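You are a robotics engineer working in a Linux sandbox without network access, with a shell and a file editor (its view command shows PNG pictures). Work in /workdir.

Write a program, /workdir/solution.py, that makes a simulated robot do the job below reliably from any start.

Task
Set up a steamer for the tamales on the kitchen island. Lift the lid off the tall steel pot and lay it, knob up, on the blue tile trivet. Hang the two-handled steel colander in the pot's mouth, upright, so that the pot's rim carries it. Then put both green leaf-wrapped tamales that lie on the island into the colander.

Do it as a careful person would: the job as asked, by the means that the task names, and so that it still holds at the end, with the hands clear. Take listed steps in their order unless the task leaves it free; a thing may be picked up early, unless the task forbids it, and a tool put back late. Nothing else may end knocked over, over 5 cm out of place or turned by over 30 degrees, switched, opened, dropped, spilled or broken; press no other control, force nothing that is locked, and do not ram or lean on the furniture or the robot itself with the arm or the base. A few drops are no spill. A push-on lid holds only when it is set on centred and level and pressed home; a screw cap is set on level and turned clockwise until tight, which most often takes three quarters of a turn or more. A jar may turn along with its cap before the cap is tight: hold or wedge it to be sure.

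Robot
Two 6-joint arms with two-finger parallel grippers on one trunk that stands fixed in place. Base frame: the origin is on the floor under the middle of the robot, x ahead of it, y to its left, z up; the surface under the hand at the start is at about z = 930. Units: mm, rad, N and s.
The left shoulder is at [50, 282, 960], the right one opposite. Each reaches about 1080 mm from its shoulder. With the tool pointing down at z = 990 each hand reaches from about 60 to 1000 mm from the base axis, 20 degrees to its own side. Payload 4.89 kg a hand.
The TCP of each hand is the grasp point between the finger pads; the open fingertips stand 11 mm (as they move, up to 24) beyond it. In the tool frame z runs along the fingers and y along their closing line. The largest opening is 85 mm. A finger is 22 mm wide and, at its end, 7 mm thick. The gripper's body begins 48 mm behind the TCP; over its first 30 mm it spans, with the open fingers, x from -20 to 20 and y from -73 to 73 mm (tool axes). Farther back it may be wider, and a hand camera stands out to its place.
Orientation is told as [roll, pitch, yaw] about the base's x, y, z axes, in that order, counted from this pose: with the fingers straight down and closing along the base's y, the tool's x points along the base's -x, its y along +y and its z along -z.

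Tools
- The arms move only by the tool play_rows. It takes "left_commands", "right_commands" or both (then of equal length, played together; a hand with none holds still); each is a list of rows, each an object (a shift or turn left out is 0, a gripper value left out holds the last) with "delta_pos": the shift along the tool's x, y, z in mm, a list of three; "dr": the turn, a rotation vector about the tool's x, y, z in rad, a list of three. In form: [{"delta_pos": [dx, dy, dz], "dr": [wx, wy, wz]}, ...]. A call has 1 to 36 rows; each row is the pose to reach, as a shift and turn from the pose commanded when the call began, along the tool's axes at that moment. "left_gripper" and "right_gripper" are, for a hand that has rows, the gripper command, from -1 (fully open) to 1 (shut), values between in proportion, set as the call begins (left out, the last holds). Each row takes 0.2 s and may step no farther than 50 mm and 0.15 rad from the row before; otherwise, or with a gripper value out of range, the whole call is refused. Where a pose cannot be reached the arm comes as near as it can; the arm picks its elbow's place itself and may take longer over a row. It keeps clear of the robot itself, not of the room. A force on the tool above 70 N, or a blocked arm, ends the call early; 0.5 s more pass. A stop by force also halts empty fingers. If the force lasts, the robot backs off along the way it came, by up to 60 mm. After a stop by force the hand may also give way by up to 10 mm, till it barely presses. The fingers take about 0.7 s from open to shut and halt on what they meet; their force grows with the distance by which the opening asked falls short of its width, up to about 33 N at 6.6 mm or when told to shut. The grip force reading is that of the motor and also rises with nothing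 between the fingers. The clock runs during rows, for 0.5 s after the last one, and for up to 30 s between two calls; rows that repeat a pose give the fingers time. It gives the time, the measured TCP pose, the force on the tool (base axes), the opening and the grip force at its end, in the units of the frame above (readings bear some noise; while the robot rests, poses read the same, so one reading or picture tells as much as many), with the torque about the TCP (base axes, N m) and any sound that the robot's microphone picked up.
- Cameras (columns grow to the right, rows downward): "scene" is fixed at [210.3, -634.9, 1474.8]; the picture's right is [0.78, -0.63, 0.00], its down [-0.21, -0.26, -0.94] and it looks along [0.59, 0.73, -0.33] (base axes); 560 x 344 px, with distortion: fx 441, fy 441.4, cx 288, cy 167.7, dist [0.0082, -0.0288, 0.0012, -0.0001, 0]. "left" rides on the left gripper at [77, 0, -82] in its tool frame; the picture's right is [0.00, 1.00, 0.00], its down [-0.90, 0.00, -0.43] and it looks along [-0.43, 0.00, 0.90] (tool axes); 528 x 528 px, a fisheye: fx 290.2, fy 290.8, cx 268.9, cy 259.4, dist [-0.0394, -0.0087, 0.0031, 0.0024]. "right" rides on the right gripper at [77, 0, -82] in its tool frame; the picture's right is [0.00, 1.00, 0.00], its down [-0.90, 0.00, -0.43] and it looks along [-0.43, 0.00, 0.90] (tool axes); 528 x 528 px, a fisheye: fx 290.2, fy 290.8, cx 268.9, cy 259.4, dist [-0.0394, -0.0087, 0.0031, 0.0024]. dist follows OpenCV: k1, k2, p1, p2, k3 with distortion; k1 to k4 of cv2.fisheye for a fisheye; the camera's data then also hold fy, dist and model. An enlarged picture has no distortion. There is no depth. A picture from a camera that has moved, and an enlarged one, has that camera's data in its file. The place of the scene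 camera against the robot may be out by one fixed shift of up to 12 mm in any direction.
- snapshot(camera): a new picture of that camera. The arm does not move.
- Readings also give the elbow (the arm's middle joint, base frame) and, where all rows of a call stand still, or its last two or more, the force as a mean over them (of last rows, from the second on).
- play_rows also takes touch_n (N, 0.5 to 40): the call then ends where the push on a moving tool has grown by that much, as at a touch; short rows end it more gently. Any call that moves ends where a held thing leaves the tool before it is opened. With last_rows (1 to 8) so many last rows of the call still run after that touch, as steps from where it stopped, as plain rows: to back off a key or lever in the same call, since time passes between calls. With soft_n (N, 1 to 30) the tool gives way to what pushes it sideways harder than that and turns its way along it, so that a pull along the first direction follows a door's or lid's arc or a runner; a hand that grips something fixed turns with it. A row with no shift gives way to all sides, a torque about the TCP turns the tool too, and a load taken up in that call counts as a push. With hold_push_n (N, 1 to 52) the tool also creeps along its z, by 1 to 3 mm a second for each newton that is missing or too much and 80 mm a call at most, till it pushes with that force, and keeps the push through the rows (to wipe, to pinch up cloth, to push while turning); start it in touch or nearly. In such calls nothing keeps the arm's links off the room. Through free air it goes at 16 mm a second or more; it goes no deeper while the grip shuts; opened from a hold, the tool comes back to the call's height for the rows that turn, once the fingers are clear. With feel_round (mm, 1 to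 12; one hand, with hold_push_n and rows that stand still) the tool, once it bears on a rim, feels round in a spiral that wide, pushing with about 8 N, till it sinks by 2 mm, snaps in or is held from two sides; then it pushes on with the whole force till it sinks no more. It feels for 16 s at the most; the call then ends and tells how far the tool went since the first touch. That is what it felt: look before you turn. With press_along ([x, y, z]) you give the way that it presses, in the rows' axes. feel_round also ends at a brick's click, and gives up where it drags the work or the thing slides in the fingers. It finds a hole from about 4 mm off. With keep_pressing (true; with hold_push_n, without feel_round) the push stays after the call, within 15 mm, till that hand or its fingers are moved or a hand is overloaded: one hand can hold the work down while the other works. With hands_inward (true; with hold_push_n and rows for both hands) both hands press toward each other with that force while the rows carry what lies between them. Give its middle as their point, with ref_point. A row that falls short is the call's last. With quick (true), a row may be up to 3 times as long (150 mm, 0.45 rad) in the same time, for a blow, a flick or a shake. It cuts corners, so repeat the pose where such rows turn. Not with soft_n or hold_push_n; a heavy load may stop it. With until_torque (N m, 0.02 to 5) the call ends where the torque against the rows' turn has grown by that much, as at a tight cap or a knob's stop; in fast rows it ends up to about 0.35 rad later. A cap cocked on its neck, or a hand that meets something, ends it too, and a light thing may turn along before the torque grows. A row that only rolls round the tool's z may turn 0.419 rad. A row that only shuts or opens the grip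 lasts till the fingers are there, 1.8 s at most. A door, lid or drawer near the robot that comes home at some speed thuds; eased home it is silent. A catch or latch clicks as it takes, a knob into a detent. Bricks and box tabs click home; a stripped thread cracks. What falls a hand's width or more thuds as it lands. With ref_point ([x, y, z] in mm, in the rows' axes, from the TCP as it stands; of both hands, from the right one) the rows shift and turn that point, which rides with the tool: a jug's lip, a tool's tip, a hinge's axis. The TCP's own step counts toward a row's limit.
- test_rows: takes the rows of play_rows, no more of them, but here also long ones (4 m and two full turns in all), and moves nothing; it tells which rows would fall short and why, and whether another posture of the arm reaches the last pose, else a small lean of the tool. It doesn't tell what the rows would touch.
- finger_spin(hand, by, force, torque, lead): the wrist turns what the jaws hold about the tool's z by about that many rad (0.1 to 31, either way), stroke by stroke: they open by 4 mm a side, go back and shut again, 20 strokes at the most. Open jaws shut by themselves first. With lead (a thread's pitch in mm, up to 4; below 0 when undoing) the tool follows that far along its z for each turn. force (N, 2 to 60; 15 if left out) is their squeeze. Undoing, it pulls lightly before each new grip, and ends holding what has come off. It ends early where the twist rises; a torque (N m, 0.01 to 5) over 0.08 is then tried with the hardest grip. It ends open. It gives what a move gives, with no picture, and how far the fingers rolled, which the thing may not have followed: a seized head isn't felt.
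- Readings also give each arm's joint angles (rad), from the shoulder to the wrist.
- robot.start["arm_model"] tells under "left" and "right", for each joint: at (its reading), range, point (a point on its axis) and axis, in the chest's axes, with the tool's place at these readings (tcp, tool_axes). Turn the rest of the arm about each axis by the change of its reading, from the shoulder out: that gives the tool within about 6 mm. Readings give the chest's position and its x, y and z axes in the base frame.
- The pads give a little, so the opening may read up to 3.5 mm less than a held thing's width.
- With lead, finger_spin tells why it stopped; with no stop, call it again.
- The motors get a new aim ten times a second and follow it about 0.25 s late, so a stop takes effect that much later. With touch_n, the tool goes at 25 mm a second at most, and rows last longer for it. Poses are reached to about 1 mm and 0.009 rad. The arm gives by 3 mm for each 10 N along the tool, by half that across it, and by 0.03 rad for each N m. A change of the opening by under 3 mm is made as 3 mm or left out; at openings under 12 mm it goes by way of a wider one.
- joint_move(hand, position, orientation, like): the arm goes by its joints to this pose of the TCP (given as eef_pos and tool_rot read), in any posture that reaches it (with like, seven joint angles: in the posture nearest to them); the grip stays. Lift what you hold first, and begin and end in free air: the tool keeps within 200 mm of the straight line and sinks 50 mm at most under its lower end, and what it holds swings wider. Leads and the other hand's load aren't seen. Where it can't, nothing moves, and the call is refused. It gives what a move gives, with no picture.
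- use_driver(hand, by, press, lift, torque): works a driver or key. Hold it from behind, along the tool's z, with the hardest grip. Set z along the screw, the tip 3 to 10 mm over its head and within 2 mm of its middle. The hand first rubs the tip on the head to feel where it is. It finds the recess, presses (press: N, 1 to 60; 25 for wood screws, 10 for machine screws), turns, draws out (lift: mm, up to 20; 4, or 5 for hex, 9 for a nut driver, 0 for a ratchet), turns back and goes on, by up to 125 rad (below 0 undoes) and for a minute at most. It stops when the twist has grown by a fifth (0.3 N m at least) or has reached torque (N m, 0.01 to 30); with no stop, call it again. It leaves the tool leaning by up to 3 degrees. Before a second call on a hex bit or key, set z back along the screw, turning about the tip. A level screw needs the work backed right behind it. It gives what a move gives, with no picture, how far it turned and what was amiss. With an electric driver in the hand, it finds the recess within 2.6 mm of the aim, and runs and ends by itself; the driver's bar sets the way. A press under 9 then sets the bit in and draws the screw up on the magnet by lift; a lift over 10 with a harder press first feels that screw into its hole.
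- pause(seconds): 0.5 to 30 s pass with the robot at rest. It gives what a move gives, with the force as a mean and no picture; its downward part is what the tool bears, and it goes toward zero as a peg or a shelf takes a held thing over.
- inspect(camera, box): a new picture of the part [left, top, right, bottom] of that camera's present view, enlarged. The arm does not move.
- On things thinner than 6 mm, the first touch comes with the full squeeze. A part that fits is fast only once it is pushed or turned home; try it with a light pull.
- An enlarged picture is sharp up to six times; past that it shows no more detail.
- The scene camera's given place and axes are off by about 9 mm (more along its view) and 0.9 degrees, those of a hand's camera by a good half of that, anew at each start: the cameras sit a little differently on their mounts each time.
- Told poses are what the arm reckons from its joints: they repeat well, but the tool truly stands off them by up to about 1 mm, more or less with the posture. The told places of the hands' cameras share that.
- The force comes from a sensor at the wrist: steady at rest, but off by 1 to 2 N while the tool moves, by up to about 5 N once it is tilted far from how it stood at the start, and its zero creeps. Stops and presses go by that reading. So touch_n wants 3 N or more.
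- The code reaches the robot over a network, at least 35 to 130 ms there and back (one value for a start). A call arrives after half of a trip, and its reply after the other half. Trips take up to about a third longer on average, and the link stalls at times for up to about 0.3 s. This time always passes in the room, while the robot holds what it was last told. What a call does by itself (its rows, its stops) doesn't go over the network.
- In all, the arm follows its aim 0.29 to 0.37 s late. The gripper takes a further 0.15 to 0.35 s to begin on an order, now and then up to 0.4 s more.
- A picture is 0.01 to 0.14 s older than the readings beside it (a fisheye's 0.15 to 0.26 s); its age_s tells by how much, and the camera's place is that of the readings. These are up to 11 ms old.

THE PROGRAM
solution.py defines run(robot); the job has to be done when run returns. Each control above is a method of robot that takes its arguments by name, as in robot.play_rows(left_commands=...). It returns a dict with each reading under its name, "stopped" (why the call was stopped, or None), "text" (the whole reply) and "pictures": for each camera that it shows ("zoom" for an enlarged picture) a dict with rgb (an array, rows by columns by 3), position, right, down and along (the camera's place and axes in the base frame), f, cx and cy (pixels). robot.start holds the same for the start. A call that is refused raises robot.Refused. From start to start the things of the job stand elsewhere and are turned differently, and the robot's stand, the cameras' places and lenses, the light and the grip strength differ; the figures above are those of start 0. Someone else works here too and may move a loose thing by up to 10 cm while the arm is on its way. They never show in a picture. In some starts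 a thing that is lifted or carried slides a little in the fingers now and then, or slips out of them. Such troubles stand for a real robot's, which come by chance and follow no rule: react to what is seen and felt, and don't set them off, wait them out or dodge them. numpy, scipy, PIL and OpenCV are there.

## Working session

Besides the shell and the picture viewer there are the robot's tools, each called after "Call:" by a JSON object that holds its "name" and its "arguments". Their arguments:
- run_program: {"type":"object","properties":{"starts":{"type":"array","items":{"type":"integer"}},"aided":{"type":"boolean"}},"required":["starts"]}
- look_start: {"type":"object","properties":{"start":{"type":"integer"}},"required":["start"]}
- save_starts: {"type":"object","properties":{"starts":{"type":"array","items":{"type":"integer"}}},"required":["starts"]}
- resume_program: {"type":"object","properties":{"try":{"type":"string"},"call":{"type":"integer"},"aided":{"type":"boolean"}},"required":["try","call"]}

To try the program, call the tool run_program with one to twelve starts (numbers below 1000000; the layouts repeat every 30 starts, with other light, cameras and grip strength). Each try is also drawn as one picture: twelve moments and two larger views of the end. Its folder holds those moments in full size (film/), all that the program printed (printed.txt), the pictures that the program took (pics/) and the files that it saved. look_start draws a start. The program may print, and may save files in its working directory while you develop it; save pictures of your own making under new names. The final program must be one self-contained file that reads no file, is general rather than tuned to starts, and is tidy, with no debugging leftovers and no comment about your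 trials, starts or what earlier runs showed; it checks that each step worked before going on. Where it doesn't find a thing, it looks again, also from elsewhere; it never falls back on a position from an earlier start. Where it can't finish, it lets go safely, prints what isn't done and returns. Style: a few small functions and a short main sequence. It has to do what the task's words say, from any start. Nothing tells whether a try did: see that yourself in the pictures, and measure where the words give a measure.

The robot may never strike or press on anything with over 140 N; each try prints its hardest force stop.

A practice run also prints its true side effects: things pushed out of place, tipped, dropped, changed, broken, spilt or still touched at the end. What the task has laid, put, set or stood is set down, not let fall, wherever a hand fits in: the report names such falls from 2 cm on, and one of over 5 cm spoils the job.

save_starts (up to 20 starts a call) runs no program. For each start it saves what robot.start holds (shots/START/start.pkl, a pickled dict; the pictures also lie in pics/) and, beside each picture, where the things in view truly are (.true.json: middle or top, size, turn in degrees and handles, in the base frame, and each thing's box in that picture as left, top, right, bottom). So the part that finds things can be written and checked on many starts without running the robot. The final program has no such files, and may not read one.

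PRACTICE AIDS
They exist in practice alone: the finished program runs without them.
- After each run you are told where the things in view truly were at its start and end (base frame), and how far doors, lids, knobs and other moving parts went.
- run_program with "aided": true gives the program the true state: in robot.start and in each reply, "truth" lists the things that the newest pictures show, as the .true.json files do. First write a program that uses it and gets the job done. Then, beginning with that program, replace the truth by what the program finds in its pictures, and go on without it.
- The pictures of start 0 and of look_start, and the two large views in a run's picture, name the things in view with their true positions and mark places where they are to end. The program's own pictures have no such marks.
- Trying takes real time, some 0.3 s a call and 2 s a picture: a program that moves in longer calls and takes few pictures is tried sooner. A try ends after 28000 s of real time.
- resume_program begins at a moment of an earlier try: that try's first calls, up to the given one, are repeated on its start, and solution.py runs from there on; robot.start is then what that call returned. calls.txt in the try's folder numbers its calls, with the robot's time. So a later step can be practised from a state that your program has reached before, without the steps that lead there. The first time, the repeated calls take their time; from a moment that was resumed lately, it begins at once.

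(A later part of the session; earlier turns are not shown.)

```bash
cd /workdir && cat dev/p_1arm.py dev/p_3move.py; cat dev/cl.py; cat dev/e7.py
```

```text
# ---------------------------------------------------------------- the arms' reach and clearance

BASE = np.array([60.0, 420.0, 960.0])
UPPER, FORE, OFFSET, WRIST, HAND = 425.0, 392.0, 134.0, 100.0, 242.0
LOW = np.array([-2.96, -1.65, 0.03, -1.15, 0.3, -3.054])
HIGH = np.array([2.96, 1.95, 2.6, 4.76, 2.84, 3.054])


def joints_for(hand, p, R):
    """Joint angles (elbow up) for tool poses, and the reach that is to spare. The right arm mirrors the left."""
    mirror = np.array([1.0, SIDE[hand], 1.0])
    x, z = R[..., 0] * mirror, R[..., 2] * mirror
    wrist = p * mirror - HAND * z - BASE
    aside = np.arcsin(np.minimum(OFFSET / np.hypot(wrist[..., 0], wrist[..., 1]), 1))
    plane = np.arctan2(wrist[..., 1], wrist[..., 0]) + aside
    ahead, across = heading(plane), heading(plane + np.pi / 2)
    link = unit(np.cross(z, across))
    out, high = dot(wrist - WRIST * link, ahead), (wrist - WRIST * link)[..., 2]
    span = np.hypot(out, high)
    bend = np.arccos(np.clip((span ** 2 - UPPER ** 2 - FORE ** 2) / (2 * UPPER * FORE), -1, 1))
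    swing = np.arctan2(out, high) - np.arctan2(FORE * np.sin(bend), UPPER + FORE * np.cos(bend))
    pitch = swing + bend + np.arctan2(link[..., 2], dot(link, ahead))
    side = np.arccos(np.clip(-dot(z, across), -1, 1))
    spin = np.arctan2(-dot(x, np.cross(link, z)), -dot(x, link))
    return np.stack([-plane, swing, bend, pitch, side, spin], -1), UPPER + FORE - span


def posture(hand, q):
    """The tool's pose at joint angles, and the corners of the arm from the shoulder to the wrist."""
    mirror = np.array([1.0, SIDE[hand], 1.0])
    plane, swing, bend, pitch, side, spin = np.moveaxis(q, -1, 0)
    across = heading(np.pi / 2 - plane)
    elbow = BASE + UPPER * euler("ZY", -plane, swing)[..., 2]
    end = elbow + FORE * euler("ZY", -plane, swing + bend)[..., 2]
    frame = euler("ZY", -plane, swing + bend - pitch)
    R = frame @ euler("XZ", side - np.pi / 2, spin) @ DOWN
    knuckle, link = end - OFFSET * across, frame[..., 0]
    corners = [BASE - 138 * across, elbow - 138 * across, elbow, end, end + 15 * across,
               knuckle, knuckle - 20 * link, knuckle + WRIST * link]
    p = corners[-1] + HAND * R[..., 2]
    return p * mirror, mirror[:, None] * R * mirror, np.stack(corners, -2) * mirror


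def reach_heading(hand, at):
    """The heading from an arm's shoulder to a place."""
    return np.arctan2(at[1] - SIDE[hand] * BASE[1], at[0] - BASE[0])


def fingertip(opening):
    return 24.0 - 13.0 * (opening / OPEN) ** 2


def finger_balls(opening):
    """Balls (x, y, z, radius in the tool's frame) that cover both fingers."""
    y, z = opening / 2, fingertip(opening)
    root, knee = np.array([0, y + 14, z - 45, 17]), np.array([0, 52 + 0.12 * opening, -72 - 0.2 * opening, 16])
    one = np.array([(6, y + 4, z - 4, 5), (-6, y + 4, z - 4, 5), (0, y + 5, z - 20, 11), root, (root + knee) / 2, knee])
    return np.vstack([one, one * [1, -1, 1, 1]])


BODY_BALLS = np.array([(0, 0, -70, 24), (0, 22, -80, 22), (0, -22, -80, 22), (84, 0, -102, 25), (55, 0, -117, 10)]
                      + [(0, 0, z, 40) for z in range(-115, -280, -26)]
                      + [(-47, y, z, 11) for y in (-7, 7) for z in (-88, -104, -120)], float)
LINK_BALLS = [(0, t, 60) for t in (0.45, 0.6, 0.75, 0.9)] + [(1, t, 64) for t in (0, 0.5, 1)] \
    + [(2, t, 58) for t in np.arange(0.14, 1, 0.14)] + [(k, t, 50) for k in (4, 6) for t in (0, 0.5, 1)]


def placed(balls, p, R):
    """Balls that ride with a pose, in the frame in which that pose is given."""
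    centres = p[..., None, :] + balls[:, :3] @ np.swapaxes(R, -1, -2)
    return np.concatenate([centres, np.broadcast_to(balls[:, 3:], centres.shape[:-1] + (1,))], -1)


def arm_balls(hand, q):
    p, R, corners = posture(hand, q)
    first, part, radius = (np.array(v) for v in zip(*LINK_BALLS))
    centres = corners[..., first, :] * (1 - part[:, None]) + corners[..., first + 1, :] * part[:, None]
    links = np.concatenate([centres, np.broadcast_to(radius[:, None], centres.shape[:-1] + (1,))], -1)
    return np.concatenate([links, placed(BODY_BALLS, p, R)], -2)


def lookout(hand):
    """Where a hand waits, out of the other's way and with the island in view."""
    return np.array([480.0, 400.0 * SIDE[hand], 1400.0]), leaning(-0.6 * SIDE[hand], 0.95)


def apart(balls, others):
    """How far balls keep outside of the distance at which the robot stops for its own other arm."""
    least = np.full(balls.shape[:-2], np.inf)
    for other in others:
        between = np.linalg.norm(balls[..., :3] - other[:3], axis=-1) - balls[..., 3] - other[3]
        least = np.minimum(least, between.min(-1))
    return least - 42


def distance_map(section):
    sheet = np.ones((800, 400), np.uint8)
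    cv2.polylines(sheet, [np.array(section, np.int32) + np.array([0, 400], np.int32)], False, 0)
    return cv2.distanceTransform(sheet, cv2.DIST_L2, cv2.DIST_MASK_PRECISE)


DISTANCE = {kind: distance_map(section) for kind, section in SECTIONS.items()}


def clearance(balls, things):
    """The least distance from balls to things, each taken as its section turned about its axis and stretched."""
    least = np.full(balls.shape[:-2], 200.0)
    for thing in things:
        v = (balls[..., :3] - thing.at) @ thing.axes
        rows = np.clip(v[..., 2] + 400.5, 0, 799).astype(int)
        along = np.maximum(np.abs(v[..., 0]) - STRETCH.get(thing.kind, 0), 0)
        cols = np.minimum(np.hypot(along, v[..., 1]) + 0.5, 399).astype(int)
        least = np.minimum(least, (DISTANCE[thing.kind][rows, cols] - balls[..., 3]).min(-1))
    return least


def room(hand, p, R, opening, things):
    """The least margin of paths (poses along the last axis) to the reach, the joints' ends and the things."""
    q, spare = joints_for(hand, p, R)
    margin = np.minimum(spare - 3, 300 * (np.minimum(q - LOW, HIGH - q).min(-1) - 0.03)).min(-1)
    margin[np.abs(np.diff(q, axis=-2)).max((-1, -2)) > 1.5] = -100
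    ok = margin > 0
    arm, fingers = arm_balls(hand, q[ok]), placed(finger_balls(opening), p[ok], R[ok])
    free = np.minimum(clearance(np.concatenate([arm, fingers], -2), things) - 2,
                      (arm[..., 2] - arm[..., 3]).min(-1) - TABLE - 5)
    margin[ok] = np.minimum(margin[ok], free.min(-1))
    return margin


# ---------------------------------------------------------------- moving the arms

def turn_between(a, b):
    return Rotation.from_matrix(b @ a.T).as_rotvec()


def pace(poses, mm):
    """Evenly spaced poses along a path, at most `mm` apart (and turning in proportion)."""
    turns = [turn_between(a[1], b[1]) for a, b in zip(poses, poses[1:])]
    steps = [max(np.linalg.norm(b[0] - a[0]) / mm, np.linalg.norm(turn) / min(0.13, mm / 250), 1e-6)
             for a, b, turn in zip(poses, poses[1:], turns)]
    marks = np.r_[0, np.cumsum(steps)]
    paced = []
    for s in np.interp(np.linspace(0, marks[-1], int(marks[-1]) + 2)[1:], marks, np.arange(len(marks))):
        k = min(int(s), len(turns) - 1)
        paced.append((poses[k][0] + (s - k) * (poses[k + 1][0] - poses[k][0]),
                      Rotation.from_rotvec((s - k) * turns[k]).as_matrix() @ poses[k][1]))
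    return paced


class Arm:
    """One arm, with its latest readings and what it holds."""

    def __init__(self, robot, hand):
        self.robot, self.hand, self.readings = robot, hand, robot.start
        self.load, self.asked = None, OPEN

    def read(self, name):
        return self.readings[f"{self.hand}_{name}"]

    def pose(self):
        turn = Rotation.from_euler("xyz", self.read("tool_rot")).as_matrix()
        return np.array(self.read("eef_pos"), float), turn @ DOWN

    def balls(self):
        arm = arm_balls(self.hand, joints_for(self.hand, *self.pose())[0])
        return np.vstack([arm, placed(finger_balls(self.read("width")), *self.pose())])

    def rest(self, seconds):
        self.readings = self.robot.pause(seconds=seconds)

    def play(self, poses, opening=None, **options):
        """Play the poses as rows; returns why that was stopped, or None."""
        if opening is not None:
            self.asked = opening
            options[f"{self.hand}_gripper"] = 1 - 2 * opening / OPEN
        for first in range(0, len(poses), 36):
            p, R = self.pose()
            rows = [{"delta_pos": ((at - p) @ R).tolist(), "dr": (turn_between(R, axes) @ R).tolist()}
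                    for at, axes in poses[first:first + 36]]
            try:
                self.readings = self.robot.play_rows(**{f"{self.hand}_commands": rows}, **options)
            except self.robot.Refused as refusal:
                return f"refused ({refusal})"
            if self.readings["stopped"]:
                return self.readings["stopped"]
        return None

    def follow(self, poses, mm=40.0, opening=None, **options):
        return self.play(pace([self.pose()] + list(poses), mm), opening, **options)

    def go(self, poses, mm=40.0, opening=None, **options):
        """Follow a path that has to be free."""
        stopped = self.follow(poses, mm, opening, **options)
        if stopped or np.linalg.norm(self.pose()[0] - poses[-1][0]) > 10:
            raise Stuck(f"The {self.hand} arm did not get there: {stopped or 'it fell short'}")

    def grip(self, opening):
        """Set the fingers and wait till they stand still."""
        self.play([self.pose()] * 4, opening)
        for _ in range(5):
            before = self.read("width")
            self.play([self.pose()])
            if abs(self.read("width") - before) < 0.5:
                break

    def pinch(self):
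        """Grip something soft on the table, no harder than it needs.

        The fingertips brush the table as they shut and then ease off it, so that the jaws settle slowly:
        after an abrupt halt they would drive on with the force meant for a rigid thing.
        """
        p, R = self.pose()
        for opening in (61.5, 58.0):
            self.go([(p - 5 * UP, R)], 5, OPEN)
            self.play([(p + rise * UP, R) for rise in np.r_[[-5] * 4, np.linspace(-5, 3, 13)]], opening)
            self.grip(opening)
            if self.read("finger_force") > 4.3:
                break

    def release(self, kind):
        self.grip(max(self.asked, HANDLING[kind].release))
        self.load = None

    def take_over(self, thing):
        """Note that a thing with this pose rides with the tool."""
        p, R = self.pose()
        self.load = Thing(thing.kind, (thing.at - p) @ R, R.T @ thing.axes)

    def carried(self):
        p, R = self.pose()
        return Thing(self.load.kind, p + R @ self.load.at, R @ self.load.axes)

    def grip_on_load(self):
        return Grips(-(self.load.at @ self.load.axes)[None], self.load.axes.T[None], np.zeros(1))

    def holds(self):
        least, most = HANDLING[self.load.kind].widths if self.load else (0, 0)
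        return least < self.read("width") < most and self.read("finger_force") > 1.5

    def confirm_grip(self):
        if not self.holds():
            raise Stuck(f"The {self.load.kind} is not in the {self.hand} hand")


import sys,pickle,numpy as np
d,a,b=sys.argv[1],int(sys.argv[2]),int(sys.argv[3])
C=pickle.load(open(f'runs/{d}/calls.pkl','rb'))
what=sys.argv[4] if len(sys.argv)>4 else 'tamal'
for c in C:
    if a<=c['n']<=b and c['hand']:
        h=c['hand']; n=c['now']
        T=[(np.round(t['centre'],0).tolist(),t.get('yaw')) for t in c['truth'] or [] if what in t['name']]
        p=np.array(n[h+'_eef_pos'])
        T.sort(key=lambda t:np.linalg.norm(np.array(t[0])-p))
        g=c['kw'].get(h+'_gripper')
        print(c['n'],h[0],f"{n['clock']:.1f}",'ask',None if g is None else round((1-g)*85/2,1),'p',p.round(1).tolist(),'w',n[h+'_width'],'F',n[h+'_finger_force'],'f',n[h+'_wrist_force'],T[:1],(c['stopped'] or '')[:60])
exec(''.join(open('dev/'+f).read() for f in ['p_0head.py','p_1arm.py','p_2plan.py']))
import time
from multiprocessing import Pool
np.set_printoptions(precision=1,suppress=True)
def T(k,x,y,z,a=0): return Thing(k,np.array([x,y,z],float),euler('Z',np.radians(a)))
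def show(p):
    if not p.put: return 'none'
    R=p.thing.axes.T@p.take[2][1]
    skew=np.degrees(np.arcsin(R[2,0]/np.cos(np.radians(16))))
    return f'{p.hand} {p.score:.0f} skew {skew:.0f} entry {(p.put[0][0]-p.put[-2][0]).round()} spare {joints_for(p.hand,*map(np.array,zip(*p.put)))[1].min():.0f}'
def one(a):
    px,py,cx,cy,cyaw=a; t0=time.process_time()
    pot=T('pot',px,py,1102); lid=T('lid',893,py+400,982)
    s=f'{a}: '+show(best_plan(T('colander',cx,cy,1055,cyaw),into_pot(pot),[pot,lid],Counter()))
    for tl in (-7,7):
        c=Thing('colander',pot.at+48*UP,euler('YZ',np.radians(tl),1.2)); s+=f' | {tl}: '+show(best_plan(c,into_pot(pot),[pot,lid],Counter()))[:18]
    return s+f' {time.process_time()-t0:.0f}s'
with Pool(2) as P: print('\n'.join(P.map(one,[(1063,-217,505,-202,0),(1070,-217,505,-202,0),(1063,-217,560,-150,50),(1005,82,552,83,110),(965,15,490,-27,-92),(963,-39,710,92,-92),(958,82,550,35,-99),(916,86,573,45,176),(850,158,513,209,90)])))
```

```bash
cd /workdir && cat runs/073_start85/printed.txt | head -40; cat runs/073_start85/trace.txt | cut -c1-220 | head -90
```

```text
No arm can hang the colander in the pot.
No arm can hang the colander in the pot.
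The right arm did not get there: stopped in row 12 (right hand): the held thing left the tool; the commanded pose is now the measured one.
  [6] CAL [ -1.7   8.1 -14.5] [-0.09  0.26  0.37]
  [12] CAL [4.1 5.8 0.8] [0.   0.32 0.23]
  [16] SURVEY True in=0 colander[501, -202, 1055] t0 e[-4, 0, 0] 0.50 | lid[1068, -227, 1144] t0 e[5, -10, 0] 0.40 | pot[1068, -227, 1102] t0 e[5, -10, 0] 0.46 | trivet[895, 208, 938] t0 e[-2, -1, 0] 0.71 | block[600, 11
  [16] PLAN lid left -inf None
  [16] PLAN lid right -23.3 [703. -66. 984.]
  [19] CLOSE lid[1065, -217, 1144] t0 e[2, 0, 0]
  [22] CLOSE lid[1065, -217, 1144] t0 e[2, 0, 0]
  [25] CLOSE lid[1065, -218, 1144] t0 e[2, -1, 0]
  [33] LOAD lid[699, -59, 1029] t0 e[-1, 2, 0]
    [35] stop stopped in row 11 (right hand): the force on the tool changed by as much as was asked; the
  [43] SURVEY True in=0 colander[502, -202, 1055] t0 e[-3, 0, 0] 0.51 | lid[698, -62, 982] t0 e[-3, -1, 4] 0.50 | pot[1064, -216, 1102] t0 e[1, 1, 0] 0.52 | trivet[895, 208, 938] t0 e[-2, -1, 0] 0.71 | block[600, 111, 95
  [43] PLAN lid left 9.0 [891. 209. 994.]
  [46] CLOSE lid[699, -60, 982] t0 e[-2, 1, 4]
  [49] CLOSE lid[699, -61, 982] t0 e[-2, 0, 4]
  [52] CLOSE lid[700, -61, 982] t0 e[-1, 0, 4]
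  [60] LOAD lid[895, 208, 1035] t0 e[-1, -2, 8] -> trivet[895, 208, 938] t0 e[-2, -1, 0]
    [62] stop stopped in row 10 (left hand): the force on the tool changed by as much as was asked; the 
  [70] SURVEY True in=0 colander[501, -202, 1055] t0 e[-4, 0, 0] 0.52 | lid[900, 211, 982] t0 e[5, 1, -4] 0.49 | pot[1064, -216, 1102] t0 e[1, 1, 0] 0.51 | trivet[895, 208, 938] t0 e[-2, -1, 0] 0.00 | block[600, 111, 950
  [70] PLAN colander right -7.0 [ 976. -153. 1132.]
  [73] CLOSE colander[507, -200, 1055] t0 e[2, 2, 0]
  [76] CLOSE colander[507, -200, 1055] t0 e[2, 2, 0]
  [79] CLOSE colander[510, -200, 1055] t0 e[5, 2, 0]
  [87] LOAD colander[1042, -218, 1260] t8 e[-2, -14, 2] -> pot[1061, -215, 1102] t0 e[-2, 2, 0]
    [89] stop stopped in row 18 (right hand): the force on the tool changed by as much as was asked; the
  [97] SURVEY True in=0 colander[1059, -225, 1150] t10 e[-3, -13, 0] 0.41 | lid[900, 211, 982] t0 e[5, 1, -4] 0.50 | pot[1059, -225, 1102] t0 e[-2, -11, 0] 0.07 | trivet[895, 208, 938] t0 e[-2, -1, 0] 0.00 | block[600, 1
  [97] PLAN colander left -inf None
  [97] PLAN colander left -inf None
No arm can hang the colander in the pot.
  [101] SURVEY True in=0 colander[1059, -225, 1150] t10 e[-3, -13, 0] 0.41 | lid[900, 211, 982] t0 e[5, 1, -4] 0.50 | pot[1059, -225, 1102] t0 e[-2, -11, 0] 0.05 | trivet[895, 208, 938] t0 e[-2, -1, 0] 0.00 | block[600, 
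  [101] PLAN colander left -inf None
  [101] PLAN colander left -inf None
No arm can hang the colander in the pot.
  [105] SURVEY True in=0 colander[1059, -225, 1150] t10 e[-3, -13, -1] 0.42 | lid[900, 211, 982] t0 e[5, 1, -4] 0.49 | pot[1059, -225, 1102] t0 e[-2, -11, 0] 0.06 | trivet[895, 208, 938] t0 e[-2, -1, 0] 0.00 | block[600,
  [105] PLAN tamal right -62.8 [1018. -238. 1128.]
  [108] CLOSE tamal[578, -483, 944] t0 e[1, 1, 0]
  [111] CLOSE tamal[578, -483, 944] t0 e[1, 1, 0]
  [114] CLOSE tamal[574, -481, 944] t0 e[-3, 3, 0]
    [120] stop stopped in row 12 (right hand): the held thing left the tool; the commanded pose is now th
The right arm did not get there: stopped in row 12 (right hand): the held thing left the tool; the commanded pose is now the measured one.
  [126] INSIDE False
  [131] SURVEY True in=0 colander[1059, -226, 1150] t11 e[-4, -14, 0] 0.40 | lid[899, 211, 982] t0 e[4, 1, -4] 0.47 | pot[1059, -226, 1102] t0 e[-2, -12, 0] 0.03 | trivet[895, 208, 938] t0 e[-2, -1, 0] 0.00 | block[600, 
  [131] PLAN tamal right -85.4 [1021. -247. 1132.]
  [135] CLOSE tamal[898, -448, 944] t0 e[-2, 1, 0]
  [138] CLOSE tamal[897, -448, 944] t0 e[-3, 1, 0]
  [141] CLOSE tamal[900, -450, 944] t0 e[0, -1, 0]
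  [152] LOAD tamal[998, -260, 1188] t22 e[-7, -2, 3] -> colander[1059, -225, 1150] t11 e[-3, -13, 0]
    [154] stop stopped in row 21 (right hand): the force on the tool changed by as much as was asked; the
  [159] INSIDE True
  [164] SURVEY True in=1 colander[1057, -221, 1150] t11 e[-2, -11, 1] 0.39 | lid[897, 211, 982] t0 e[2, 1, -4] 0.47 | pot[1057, -221, 1102] t0 e[-2, -10, 0] -0.00 | trivet[895, 208, 938] t0 e[-2, -1, 0] 0.00 | block[600,
  [164] PLAN tamal right -26.9 [1032. -235. 1134.]
  [167] CLOSE tamal[581, -460, 944] t0 e[1, 1, 0]
  [170] CLOSE tamal[581, -460, 944] t0 e[1, 1, 0]
  [173] CLOSE tamal[580, -458, 944] t0 e[0, 3, 0]
  [183] LOAD tamal[1022, -241, 1189] t0 e[-3, 2, 1] -> colander[1056, -223, 1150] t11 e[-4, -13, 1]
  [190] INSIDE True
  [195] SURVEY True in=2 colander[1059, -219, 1150] t11 e[-2, -10, 1] 0.37 | lid[900, 211, 982] t0 e[5, 1, -4] 0.47 | pot[1059, -219, 1102] t0 e[0, -8, 0] 0.13 | trivet[895, 208, 938] t0 e[-2, -1, 0] 0.00 | block[600, 11
  cpu 110
```

```bash
cd /workdir && python3 dev/cl.py 073_start85 76 97 colander; echo; python3 dev/cl.py 073_start85 84 97 pot | cut -c1-200; for s in 175 145 135 132 139; do echo == $s; grep -n "LOAD colander" -A3 runs/073_start$s/trace.txt | cut -c1-170; done; ls runs/073_start85 runs/073_start85/film
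```

```text
77 r 131.2 ask None p [517.8, -91.3, 1036.9] w 44.4 F 0.1 f [-0.5, -0.3, -0.4] [([505.0, -202.0, 992.0], 0.0)] 
80 r 135.0 ask 0.0 p [517.4, -91.2, 1037.9] w 6.8 F 41.1 f [-1.4, 0.0, 2.1] [([515.0, -201.0, 994.0], 6.0)] 
81 r 135.9 ask None p [517.4, -91.2, 1037.9] w 6.8 F 40.9 f [-1.3, -0.1, 2.2] [([515.0, -201.0, 994.0], 6.0)] 
82 r 137.4 ask None p [508.6, -92.3, 1066.4] w 6.8 F 41.0 f [0.2, -0.3, -3.4] [([507.0, -202.0, 1023.0], 6.0)] 
83 r 143.2 ask None p [952.9, -152.4, 1228.9] w 6.8 F 40.9 f [-0.2, 0.1, -2.7] [([1052.0, -208.0, 1197.0], 67.0)] 
88 r 147.9 ask None p [954.4, -139.7, 1230.0] w 6.8 F 40.9 f [-0.5, -0.1, -3.0] [([1048.0, -201.0, 1195.0], 62.0)] 
89 r 152.2 ask None p [970.7, -140.2, 1152.7] w 6.8 F 40.6 f [-0.1, -2.2, -1.7] [([1060.0, -203.0, 1108.0], 61.0)] stopped in row 18 (right hand): the force on the tool change
90 r 154.3 ask 34.0 p [970.5, -139.2, 1152.9] w 34.4 F 0.1 f [-0.6, -0.1, 0.3] [([1056.0, -205.0, 1089.0], 57.0)] 
91 r 155.2 ask None p [970.5, -139.2, 1152.9] w 34.4 F 0.1 f [-0.7, 0.0, 0.7] [([1056.0, -205.0, 1089.0], 57.0)] 
92 r 157.1 ask None p [927.2, -159.6, 1205.8] w 34.4 F 0.0 f [-0.3, 0.1, 0.2] [([1054.0, -204.0, 1089.0], 59.0)] 
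93 r 163.7 ask 85.0 p [482.1, -400.6, 1402.8] w 85.2 F 0.0 f [-0.2, 0.9, 1.5] [([1054.0, -204.0, 1089.0], 59.0)] 

88 r 147.9 ask None p [954.4, -139.7, 1230.0] w 6.8 F 40.9 f [-0.5, -0.1, -3.0] [([1063.0, -217.0, 1016.0], -11.0)] 
89 r 152.2 ask None p [970.7, -140.2, 1152.7] w 6.8 F 40.6 f [-0.1, -2.2, -1.7] [([1063.0, -217.0, 1016.0], -11.0)] stopped in row 18 (right hand): the force on the tool change
90 r 154.3 ask 34.0 p [970.5, -139.2, 1152.9] w 34.4 F 0.1 f [-0.6, -0.1, 0.3] [([1062.0, -215.0, 1016.0], -10.0)] 
91 r 155.2 ask None p [970.5, -139.2, 1152.9] w 34.4 F 0.1 f [-0.7, 0.0, 0.7] [([1062.0, -215.0, 1016.0], -10.0)] 
92 r 157.1 ask None p [927.2, -159.6, 1205.8] w 34.4 F 0.0 f [-0.3, 0.1, 0.2] [([1061.0, -214.0, 1016.0], -9.0)] 
93 r 163.7 ask 85.0 p [482.1, -400.6, 1402.8] w 85.2 F 0.0 f [-0.2, 0.9, 1.5] [([1061.0, -214.0, 1016.0], -9.0)] 
== 175
23:  [87] LOAD colander[1046, -214, 1255] t5 e[1, -5, 1] -> pot[1061, -215, 1102] t0 e[-2, 2, 0]
24-    [89] stop stopped in row 20 (right hand): the force on the tool changed by as much as was asked; the
25-  [97] SURVEY True in=0 colander[1063, -216, 1150] t10 e[0, -2, 0] 0.44 | lid[900, 211, 982] t0 e[4, 2, -4] 0.55 | pot[1063, -216, 1102] t0 e[2, -2, 0] 0.12 | trivet[8
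26-  [97] PLAN colander left -inf None
== 145
23:  [87] LOAD colander[1040, -211, 1259] t7 e[-3, -4, 1] -> pot[1060, -217, 1102] t0 e[-3, 0, 0]
24-    [89] stop stopped in row 21 (right hand): the force on the tool changed by as much as was asked; the
25-  [97] SURVEY True in=0 colander[1062, -217, 1150] t0 e[0, -4, 0] 0.36 | lid[899, 210, 982] t0 e[4, 1, -4] 0.54 | pot[1062, -217, 1102] t0 e[-1, -1, 0] 0.09 | trivet[8
26-  [97] PLAN tamal right -40.0 [1018. -217. 1120.]
== 135
15:  [60] LOAD colander[939, 17, 1261] t9 e[1, 0, 1] -> pot[965, 18, 1102] t0 e[0, 3, 0]
16-The colander does not go down there.
17:  [66] LOAD colander[489, -30, 1107] t1 e[-1, -1, 2]
18-    [68] stop stopped in row 12 (left hand): the force on the tool changed by as much as was asked; the 
19-  [76] SURVEY True in=0 colander[490, -27, 1055] t0 e[-2, -1, 0] 0.56 | lid[679, 240, 982] t4 e[2, 1, -4] 0.46 | pot[965, 14, 1102] t0 e[0, -1, 0] 0.73 | trivet[675, 2
20-  [76] PLAN colander left 0.6 [ 868.   60. 1130.]
--
24:  [93] LOAD colander[938, 16, 1261] t8 e[-4, 2, 2] -> pot[964, 18, 1102] t0 e[-1, 3, 0]
25-    [95] stop stopped in row 21 (left hand): the force on the tool changed by as much as was asked; the 
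26-  [104] SURVEY True in=0 colander[965, 18, 1150] t0 e[0, 3, 0] 0.51 | lid[679, 239, 982] t4 e[2, 1, -4] 0.48 | pot[965, 18, 1102] t0 e[0, 3, 0] 0.07 | trivet[675, 239,
27-  [104] PLAN tamal left -18.6 [ 971.   20. 1085.]
== 132
15:  [60] LOAD colander[983, 77, 1258] t7 e[0, 1, -1] -> pot[1004, 81, 1102] t0 e[-1, -1, 0]
16-    [62] stop stopped in row 21 (left hand): the force on the tool changed by as much as was asked; the 
17-  [70] SURVEY True in=0 colander[1006, 83, 1150] t0 e[1, 2, 0] 0.38 | lid[847, 366, 982] t0 e[1, 4, -4] 0.44 | pot[1006, 83, 1102] t0 e[1, 1, 0] 0.12 | trivet[845, 364
18-  [70] PLAN tamal left -26.5 [1011.   82. 1102.]
== 139
18:  [72] LOAD colander[931, 78, 1261] t8 e[-4, 4, 1] -> pot[956, 81, 1102] t0 e[-2, -1, 0]
19-    [74] stop stopped in row 21 (left hand): the force on the tool changed by as much as was asked; the 
20-  [82] SURVEY True in=0 colander[960, 82, 1150] t0 e[1, 3, 0] 0.42 | lid[920, 369, 982] t0 e[5, 3, -4] 0.43 | pot[960, 82, 1102] t0 e[2, 1, 0] 0.13 | trivet[913, 367, 
21-  [82] PLAN tamal left -2.5 [ 958.   82. 1083.]
runs/073_start85:
calls.pkl
calls.txt
film
film.png
log.pkl
pics
printed.txt
solution.py
trace.txt

runs/073_start85/film:
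00_0s.png
01_26s.png
02_51s.png
03_74s.png
04_95s.png
05_114s.png
06_131s.png
07_164s.png
08_221s.png
09_292s.png
10_363s.png
11_411s.png
```

```bash
cd /workdir && for s in 071_start25 072_start55 072_start85; do echo == $s; grep -n "LOAD colander" -B4 -A3 runs/$s/trace.txt | cut -c1-170; done; cat dev/w5.py; python3 dev/e7.py
```

```text
== 071_start25
== 072_start55
19-  [70] PLAN colander right -11.6 [ 975. -270. 1119.]
20-  [73] CLOSE colander[505, -202, 1055] t0 e[0, 0, 0]
21-  [76] CLOSE colander[505, -202, 1055] t0 e[0, 0, 0]
22-  [79] CLOSE colander[505, -201, 1055] t0 e[0, 1, 0]
23:  [87] LOAD colander[1040, -215, 1258] t15 e[0, 1, 1] -> pot[1062, -216, 1102] t0 e[-1, 1, 0]
24-    [89] stop stopped in row 20 (right hand): the force on the tool changed by as much as was asked; the
25-  [97] SURVEY True in=0 colander[1064, -215, 1150] t0 e[-2, 3, 0] 0.34 | lid[900, 208, 982] t0 e[5, 1, -4] 0.44 | pot[1064, -215, 1102] t0 e[1, 2, 0] 0.16 | trivet[894
26-  [97] PLAN tamal right -40.1 [1020. -214. 1120.]
== 072_start85
19-  [72] PLAN colander right -7.9 [ 958. -233. 1122.]
20-  [75] CLOSE colander[506, -203, 1055] t0 e[1, -1, 0]
21-  [78] CLOSE colander[506, -203, 1055] t0 e[1, -1, 0]
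22-  [81] CLOSE colander[506, -203, 1055] t0 e[1, -1, 0]
23:  [89] LOAD colander[1034, -210, 1261] t12 e[-2, -1, 2] -> pot[1064, -216, 1102] t0 e[1, 1, 0]
24-    [91] stop stopped in row 20 (right hand): the force on the tool changed by as much as was asked; the
25-  [99] SURVEY True in=0 colander[1062, -218, 1150] t7 e[5, -1, 0] 0.40 | lid[899, 210, 982] t0 e[6, 1, -4] 0.46 | pot[1062, -218, 1102] t0 e[3, 0, 0] 0.16 | trivet[895
26-  [99] PLAN colander right -5.9 [ 958. -236. 1122.]
27-  [102] CLOSE colander[1059, -218, 1150] t7 e[2, -2, 0]
28-  [105] CLOSE colander[1059, -218, 1150] t7 e[2, -1, 0]
29-  [108] CLOSE colander[1059, -219, 1150] t7 e[2, -2, 0]
30:  [116] LOAD colander[1035, -219, 1264] t12 e[-2, -1, 3] -> pot[1063, -213, 1102] t0 e[200, 21, 0]
31-    [118] stop stopped in row 17 (right hand): the force on the tool changed by as much as was asked; the
32-  [126] SURVEY False in=0 colander[1057, -214, 1178] t6 e[9, 14, 107] 0.05 | lid[894, 209, 982] t0 e[1, 0, -4] 0.48 | pot[1073, -212, 1102] t0 e[217, 23, 0] 0.24 | tri
33-  [130] SURVEY False in=0 colander[1057, -214, 1178] t6 e[9, 14, 107] 0.05 | lid[894, 209, 982] t0 e[1, 0, -4] 0.52 | pot[1061, -234, 1102] t0 e[205, 1, 0] 0.24 | triv
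exec(open('dev/vh.py').read())
d=sys.argv[1]; newruns(d); L=load('runs/'+d); N=list(map(int,sys.argv[2:]))
ims=[]
for e in L:
    if e['n'] in N:
        im=e['pic']['rgb'].copy(); cv2.putText(im,f"{e['n']} {e['cam']} {e['tag']}",(5,20),0,0.6,(255,255,0),2); ims.append(im)
save('pics/w5.png',ims,3,0.9)
(1063, -217, 505, -202, 0): right -7 skew -30 entry [-22.   0.  96.] spare 20 | -7: none | 7: none 0s
(1070, -217, 505, -202, 0): right -7 skew -30 entry [-22.   0.  96.] spare 14 | -7: none | 7: none 0s
(1063, -217, 560, -150, 50): right -7 skew -30 entry [-22.   0.  96.] spare 20 | -7: none | 7: none 0s
(1005, 82, 552, 83, 110): left -4 skew -20 entry [-22.   0.  95.] spare 14 | -7: left -16 skew -30  | 7: none 0s
(965, 15, 490, -27, -92): left 1 skew 0 entry [-22.   0.  95.] spare 8 | -7: left -16 skew -30  | 7: left -8 skew -30 e 1s
(963, -39, 710, 92, -92): right 5 skew 0 entry [-21.   0.  94.] spare 17 | -7: left -16 skew -30  | 7: right -6 skew -30  0s
(958, 82, 550, 35, -99): left 5 skew -0 entry [-21.   0.  94.] spare 22 | -7: left -14 skew -30  | 7: left -4 skew -30 e 1s
(916, 86, 573, 45, 176): left 7 skew -0 entry [  0.   0. 110.] spare 11 | -7: left -13 skew -30  | 7: left 8 skew 0 entr 1s
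(850, 158, 513, 209, 90): left 7 skew 0 entry [  0.   0. 110.] spare 64 | -7: right -7 skew -30  | 7: left 8 skew -0 ent 1sgrep: runs/071_start25/trace.txt: No such file or directory
```

```bash
cd /workdir && cat dev/p_4see.py; cat dev/shim.py; cat dev/vh.py
```

```text
# ---------------------------------------------------------------- pictures

# Places at the island's height: all that are searched, and those straight ahead, which give the colour of its top.
PLACES = np.stack(grid(np.arange(360, 1130, 8.0), np.arange(-616, 620, 8.0), TABLE), -1)
AHEAD = PLACES[PLACES[:, 1] >= -440]


class View:
    """A hand camera's picture. `error` says how the camera truly sits: a shift and a turn in its own axes."""

    def __init__(self, picture, error):
        self.picture = picture
        axes = np.c_[picture["right"], picture["down"], picture["along"]]
        self.at = picture["position"] + axes @ error[:3]
        self.axes = axes @ Rotation.from_rotvec(error[3:]).as_matrix()
        self.lens = np.array([[picture["f"], 0, picture["cx"]], [0, picture["fy"], picture["cy"]], [0, 0, 1]])

    def pixels(self, points):
        x, y, z = ((points.reshape(-1, 3) - self.at) @ self.axes).T.astype(np.float32)
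        off = np.sqrt(x * x + y * y) + 1e-6
        angle = np.minimum(np.arctan2(off, z), 1.6)
        scale = angle * np.polyval(np.r_[self.picture["dist"][::-1], 1].astype(np.float32), angle ** 2) / off
        (fx, _, cx), (_, fy, cy), _ = self.lens.astype(np.float32)
        return np.stack([cx + fx * scale * x, cy + fy * scale * y], -1).reshape(points.shape[:-1] + (2,))

    def on_table(self, pixels):
        rays = cv2.fisheye.undistortPoints(pixels[:, None].astype(float), self.lens, self.picture["dist"])[:, 0]
        rays = np.c_[rays, np.ones(len(rays))] @ self.axes.T
        return self.at + rays * (TABLE - self.at[2]) / rays[:, 2:]


def read_off(sheet, pixels):
    flat = cv2.remap(sheet, pixels.reshape(len(pixels), -1, 2), None, cv2.INTER_LINEAR)
    return flat.reshape(pixels.shape[:-1] + sheet.shape[2:])


def same_grain(views):
    """The pixels at which two views show the same spots of the island's top."""
    x, y = np.meshgrid(np.arange(380, 1100, 1.5), np.arange(-400, 700, 1.5))
    top = np.dstack([x, y, np.full(x.shape, TABLE)])
    greys = [np.log(read_off(view.picture["rgb"].mean(-1, np.float32), view.pixels(top)) + 10) for view in views]
    a, b = (np.clip(cv2.GaussianBlur(grey, None, 1.5) - cv2.GaussianBlur(grey, None, 8), -0.2, 0.2) for grey in greys)
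    spots = []
    for row, col in zip(*grid(*(np.arange(40, n - 40, 24) for n in x.shape))):
        match = cv2.matchTemplate(b[row - 40:row + 41, col - 40:col + 41], a[row - 20:row + 21, col - 20:col + 21],
                                  cv2.TM_CCOEFF_NORMED)
        _, peak, _, (u, v) = cv2.minMaxLoc(match)
        if 0.6 < peak < 1 and 0 < min(u, v) and max(u, v) < 40:
            spots.append((top[row, col], top[row + v - 20, col + u - 20]))
    return [view.pixels(np.reshape(spots, (-1, 2, 3))[:, k]) for k, view in enumerate(views)]


def calibrate(pictures):
    """How a hand's camera truly sits: the error with which its pictures from several poses agree best."""
    usual = np.repeat([3.0, 0.005], 3)
    pairs = [(pair, same_grain([View(picture, np.zeros(6)) for picture in pair])) for pair in combinations(pictures, 2)]

    def misfit(error):
        gaps = [View(a, usual * error).on_table(u) - View(b, usual * error).on_table(v)
                for (a, b), (u, v) in pairs if len(u) > 20]
        return np.concatenate([error] + gaps, axis=None)

    return usual * least_squares(misfit, least_squares(misfit, np.zeros(6), loss="soft_l1").x, loss="cauchy").x


class Sight(View):
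    """A view with maps of its edges and colours, and of where the robot's balls leave the room in the clear."""

    def __init__(self, picture, error, balls):
        super().__init__(picture, error)
        self.clear = np.zeros(picture["rgb"].shape[:2], np.float32)
        cv2.circle(self.clear, (round(picture["cx"]), round(picture["cy"])), round(1.04 * picture["f"]), 1, -1)
        for ball, (u, v) in zip(balls, self.pixels(balls[:, :3])):
            ray = ball[:3] - self.at
            if ray @ self.axes[:, 2] > ball[3]:
                size = 1.15 * picture["f"] * np.arcsin(ball[3] / np.linalg.norm(ray))
                cv2.circle(self.clear, (round(u), round(v)), round(size), 0, -1)
        light = np.log(cv2.GaussianBlur(picture["rgb"].astype(np.float32), None, 0.7) + 8)
        slope = (cv2.Sobel(light, -1, 1, 0) + 1j * cv2.Sobel(light, -1, 0, 1)) / 8
        edge = (slope ** 2).mean(-1) / ((np.abs(slope) ** 2).mean(-1) + 0.06 ** 2)
        top = self.pixels(AHEAD[None])
        r, g, b = np.moveaxis(light - np.median(read_off(light, top)[read_off(self.clear, top) > 0.5], 0), -1, 0)
        bright = np.maximum(g + 2 * (g - b) - 1.05, 1.5 * (light[..., 1] - 5.22))
        yellow = np.clip(5 * bright, 0, 1) * np.clip(10 * (g - b - 0.1), 0, 1)
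        green = np.clip(5 * np.minimum(g - b + 1.7 * (g - r) - 0.12, 2 * (g - b)), 0, 1) * (1 - yellow)
        glint = 2 * int(6 * picture["f"] / max(self.at[2] - TABLE, 100)) + 1
        self.maps = {"edge": np.dstack([edge.real, edge.imag]), "yellow": yellow,
                     "green": cv2.morphologyEx(cv2.medianBlur(green, 3), cv2.MORPH_CLOSE, np.ones((glint, glint))),
                     "blue": np.clip(6 * (b - r - 0.34), 0, 1)}

    def past(self, things):
        """The same sight without the parts that these things fill."""
        sight = copy(self)
        sight.clear = self.clear.copy()
        for thing in things:
            shell = np.concatenate([ring(radius, z) for radius, z in SECTIONS[thing.kind] if radius < 125])
            outline = cv2.convexHull(self.pixels(thing.at + shell @ thing.axes.T).astype(np.int32))
            cv2.fillConvexPoly(sight.clear, outline, 0)
        return sight

    def blurred(self, name, pixels):
        """A map, blurred; what is hidden shows no edge and may have any colour."""
        sheet = self.maps[name].copy()
        sheet[self.clear == 0] = 0 if name == "edge" else 0.3
        return cv2.GaussianBlur(sheet, None, pixels)


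# ---------------------------------------------------------------- finding things

def ring(radius, z, n=40):
    return radius * heading(np.linspace(0, 2 * np.pi, n + 1)) + z * UP


def handles(root, bar, half, z):
    corners = np.array([(root, -half, z), (bar - 3, -half, z), (bar, -half / 2, z), (bar, half / 2, z),
                        (bar - 3, half, z), (root, half, z)])
    one = np.transpose([np.interp(np.linspace(0, 5, 11), range(6), v) for v in corners.T])
    return one, one * [-1, 1, 1]


def strokes(*lines):
    """Both ends of each short piece of some lines."""
    return np.concatenate([np.stack([line[:-1], line[1:]], 1) for line in lines])


def patch(x, y):
    """Pairs of points, inside and outside of a rectangle's sides."""
    steps = list(zip(*grid(np.linspace(-0.8, 0.8, 5), [1.5, 6.0, 16.0], [-1, 1])))
    return np.array([[(a * x, s * (y - d), 0), (a * x, s * (y + d), 0)] for a, d, s in steps]
                    + [[(s * (x - d), a * y, 0), (s * (x + d), a * y, 0)] for a, d, s in steps])


# The map in which a thing shows, its outline, and the least likeness at which it counts as seen.
LOOKS = {"pot": ("edge", strokes(ring(103, -5), ring(107, 0)), 0.3),
         "lid": ("edge", strokes(ring(110.5, -42.5, 64), ring(18, 0, 28)), 0.3),
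         "colander": ("edge", strokes(ring(112, -5.5), ring(119, -1), ring(58, -105, 20),
                                      *handles(122, 147, 31, -4)), 0.3),
         "tamal": ("green", patch(64, 35), 0.35),
         "trivet": ("blue", patch(85, 85), 0.35),
         "block": ("yellow", patch(52, 33), 0.25)}


def likeness(sights, kind, at, axes, blur=0.7):
    """How well each sight shows a thing's edges or colour at each of these poses, from 0 to about 1."""
    name, pairs, _ = LOOKS[kind]
    points = at[:, None, None] + (pairs.reshape(-1, 3) @ np.swapaxes(axes, -1, -2)).reshape(-1, len(pairs), 2, 3)
    scores = []
    for sight in sights:
        sheet = sight.blurred(name, blur * sight.lens[0, 0] / np.linalg.norm(at.mean(0) - sight.at))
        pixels = sight.pixels(points)
        if name == "edge":
            u, v = np.moveaxis(pixels[:, :, 1] - pixels[:, :, 0], -1, 0)
            edge = read_off(sheet, (pixels[:, :, 1] + pixels[:, :, 0]) / 2)
            along = (edge[..., 0] * (v * v - u * u) - edge[..., 1] * 2 * u * v) / (u * u + v * v + 1e-6)
            scores.append(along.mean(-1))
        else:
            scores.append(-np.diff(read_off(sheet, pixels)).mean((-1, -2)))
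    return np.array(scores)


def evidence(sights, thing):
    """How surely a thing is at its pose: its likeness over the parts that are in the clear."""
    points = (thing.at + LOOKS[thing.kind][1] @ thing.axes.T)[None]
    clear = np.array([read_off(sight.clear, sight.pixels(points)).mean() for sight in sights])
    scores = likeness(sights, thing.kind, thing.at[None], thing.axes[None])[:, 0]
    return scores.sum() / max(clear.sum(), 0.6)


def is_seen(sights, thing, expected=False):
    """Whether the pictures show a thing; less will do where it is expected."""
    return evidence(sights, thing) > LOOKS[thing.kind][2] * (0.65 if expected else 1)


def fit(sights, thing, shift, turn):
    """A thing's pose, refined by a narrowing search from a doubt in each of its shifts and turns."""
    chance, doubt = np.random.default_rng(0), np.r_[shift * np.ones(3), turn * np.ones(3)]
    mean, spread = np.zeros(6), np.eye(6)
    for blur in np.geomspace(1 + 0.4 * doubt[0], 0.7, 12):
        tries = chance.multivariate_normal(mean, spread, 300)
        turns = Rotation.from_rotvec(tries[:, 3:] * doubt[3:]).as_matrix()
        scores = likeness(sights, thing.kind, thing.at + tries[:, :3] * doubt[:3], turns @ thing.axes, blur).sum(0)
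        best = tries[np.argsort(0.002 * dot(tries, tries) - scores)[:30]]
        mean, spread = best.mean(0), 1.1 * np.cov(best.T) + 0.15 * spread
    change = mean * doubt
    return Thing(thing.kind, thing.at + change[:3], Rotation.from_rotvec(change[3:]).as_matrix() @ thing.axes)


YAWS = euler("Z", degrees(-90, 87, 3))
TILTS = euler("XY", *grid(*[degrees(-18, 18, 2)] * 2))


def best_turn(sights, thing, turns):
    """A thing, turned on its place by the one of some turns that suits the pictures best."""
    axes = thing.axes @ turns
    scores = likeness(sights, thing.kind, np.tile(thing.at, (len(axes), 1)), axes, 2.0).sum(0)
    return thing._replace(axes=axes[scores.argmax()])


def surest(sights, things):
    """The surest first, and only one for each place; in doubt the lower one."""
    things = sorted(things, key=lambda thing: 0.002 * thing.at[2] - evidence(sights, thing))
    return [thing for k, thing in enumerate(things) if all(gap(thing.at, surer.at) > 65 for surer in things[:k])]


def find(sights, kind, z, near=None):
    """All level things of a kind at a height, the surest first; on the whole island, or near a place."""
    name = LOOKS[kind][0]
    places = PLACES + (z - TABLE) * UP
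    if near is not None:
        places = places[np.hypot(*(places - near)[:, :2].T) < 130]
    if name != "edge":
        places = places[np.max([read_off(s.maps[name] * s.clear, s.pixels(places[None]))[0] for s in sights], 0) > 0.4]
    if not len(places):
        return []
    yaws = euler("Z", [0.0] if name == "edge" else degrees(0, 165, 15))
    scores = np.array([likeness(sights, kind, places, axes[None], 4.0).sum(0) for axes in yaws])
    found, least = [], 0.4 * scores.max()
    while scores.max() > least and len(found) < 3:
        k, n = np.unravel_index(scores.argmax(), scores.shape)
        thing = fit(sights, Thing(kind, places[n], yaws[k]), [6, 6, 0], [0, 0, 0.12])
        found.append(fit(sights, best_turn(sights, thing, YAWS), [2, 2, 0], [0, 0, 0.04]))
        scores[:, np.linalg.norm(places - places[n], axis=-1) < 70] = 0
    return surest(sights, [thing for thing in found if is_seen(sights, thing, near is not None)])




# ---- development shim
import pickle as _pk, time as _tm, builtins as _bi
_f=open('trace.txt','w')
def print(*a): _bi.print(*a,file=_f,flush=True); (not str(a[0]).startswith(('PLAN','  '))) and _bi.print(*a)
class _Spy:
    def __init__(s,robot):
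        s.r=robot; s.start=robot.start; s.Refused=robot.Refused; s.last_truth=robot.start.get('truth',[]); s.tag='start'; s.log=[]; s.calls=[]; s.n=0; s.note(robot.start,'start',{})
    def note(s,r,name,kw):
        T=r.get('truth')
        if T is not None: s.last_truth=T
        if 'clock' in r: s.now={k:v for k,v in r.items() if k not in('pictures','truth','text','arm_model')}
        s.calls.append(dict(n=s.n,name=name,hand='left' if 'left_commands' in kw else 'right' if 'right_commands' in kw else None,kw={k:v for k,v in kw.items() if 'commands' not in k},truth=T,now=s.now,stopped=r.get('stopped'),fresh='clock' in r))
        if r.get('stopped'): print(f'    [{s.n}] stop',r['stopped'][:90])
        for cam,p in r['pictures'].items():
            q={k:v for k,v in p.items() if k!='rgb'}; q['png']=cv2.imencode('.png',p['rgb'])[1]
            s.log.append(dict(n=s.n,tag=s.tag,cam=cam,pic=q,truth=T,now=s.now))
    def __getattr__(s,name):
        def call(**kw):
            s.n+=1
            r=getattr(s.r,name)(**kw); s.note(r,name,kw); return r
        return call
def _tagged(f,tag):
    def g(*a,**k):
        SPY.tag=tag(*a); return f(*a,**k)
    return g
survey=_tagged(survey,lambda *a:'survey'); get_bearings=_tagged(get_bearings,lambda *a:'cal')
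look_closely=_tagged(look_closely,lambda *a:('close ' if a[4]>20 else 'at ')+a[3].kind); look_at_load=_tagged(look_at_load,lambda *a:'load '+a[1].load.kind)
def _err(t):
    k={'stock pot':('pot',86),'stock pot lid':('lid',21),'colander':('colander',62.5),'tile trivet':('trivet',4),'leaf-wrapped tamal':('tamal',0),'block of cheese':('block',0)}
    C=[np.array(x['centre'])+k[x['name']][1]*t.axes[:,2] for x in _recent() if k.get(x['name'],(0,))[0]==t.kind]
    return f"{t.kind}{np.round(t.at).astype(int).tolist()} t{np.degrees(tilt(t)):.0f} "+(f"e{np.round(min((t.at-c for c in C),key=np.linalg.norm)).astype(int).tolist()}" if C else '')
def _recent(): return [t for c in SPY.calls[-4:] for t in c['truth'] or []][::-1]
def _after(f,show):
    def g(*a,**k):
        r=f(*a,**k); print(f'  [{SPY.n}]',show(r,*a)); return r
    return g
recognise=_after(recognise,lambda r,job,S:f'SURVEY {bool(r)} in={job.laid_in} '+' | '.join(_err(t)+f' {evidence(S,t):.2f}' for t in job.things.values()))
look_closely=_after(look_closely,lambda r,*a:'CLOSE '+_err(r))
look_at_load=_after(look_at_load,lambda r,job,arm,t:'LOAD '+_err(arm.carried())+(' -> '+_err(job.things[t]) if t else ''))
best_plan=_after(best_plan,lambda r,*a:f'PLAN {r.thing.kind} {r.hand} {r.score:.1f} {r.put and r.put[-2][0].round()}')
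sees_tamal_inside=_after(_tagged(sees_tamal_inside,lambda *a:'inside'),lambda r,*a:f'INSIDE {r}')
calibrate=_after(calibrate,lambda r,*a:f'CAL {r[:3].round(1)} {np.degrees(r[3:]).round(2)}')
_run=run
def run(robot):
    global SPY
    SPY=spy=_Spy(robot); t0=_tm.process_time()
    try: _run(spy)
    finally:
        _pk.dump(spy.log,open('log.pkl','wb')); _pk.dump(spy.calls,open('calls.pkl','wb')); print('  cpu',round(_tm.process_time()-t0))
import sys,time,os; sys.path.insert(0,'dev')
from data import *
DEBUG={}
exec(''.join(open('dev/'+f).read() for f in ['p_0head.py','p_1arm.py','p_2plan.py','p_4see.py']))
np.set_printoptions(precision=2,suppress=True,linewidth=200)
RUNS=sorted(glob.glob('runs/008_start*')+glob.glob('runs/009_start1?')+glob.glob('runs/011_start4?'))
def truth(e):
    W={};n=0
    for t in e['truth']:
        k={'stock pot':('pot',86),'stock pot lid':('lid',21),'colander':('colander',62.5),'tile trivet':('trivet',4),'leaf-wrapped tamal':('tamal',0),'block of cheese':('block',0)}.get(t['name'])
        if not k: continue
        name=k[0]
        if name=='tamal': name+=str(n); n+=1
        W[name]=Thing(k[0],np.array(t['centre'],float)+k[1]*UP,euler('Z',np.radians(t.get('yaw',0))))
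    return W
def tool(e,h): return np.array(e['now'][h+'_eef_pos']),Rotation.from_euler('xyz',e['now'][h+'_tool_rot']).as_matrix()@DOWN
CAL=pickle.load(open('dev/cal.pkl','rb'))
def sight(d,e):
    B=[]
    for h in SIDE:
        p,R=tool(e,h); B.append(placed(finger_balls(e['now'][h+'_width']),p,R))
        B.append(placed(BODY_BALLS[:3],p,R) if h==e['cam'] else arm_balls(h,joints_for(h,p,R)[0]))
    return Sight(e['pic'],CAL[d,e['cam']],np.vstack(B))
import re
def newruns(*pats):
    D=sorted(d for p in pats for d in glob.glob('runs/'+p) if os.path.exists(d+'/trace.txt'))
    for d in D:
        c=re.findall(r'CAL \[(.*?)\] \[(.*?)\]',open(d+'/trace.txt').read())
        for h,(a,b) in zip(SIDE,c): CAL[d,h]=np.r_[np.array(a.split(),float),np.radians(np.array(b.split(),float))]
    return D
def draw(s,things,im=None):
    im=s.picture['rgb'].copy() if im is None else im
    for t,c in things:
        for u,v in s.pixels(t.at+LOOKS[t.kind][1].mean(1)@t.axes.T): cv2.circle(im,(round(u),round(v)),1,c,-1)
    return im
```

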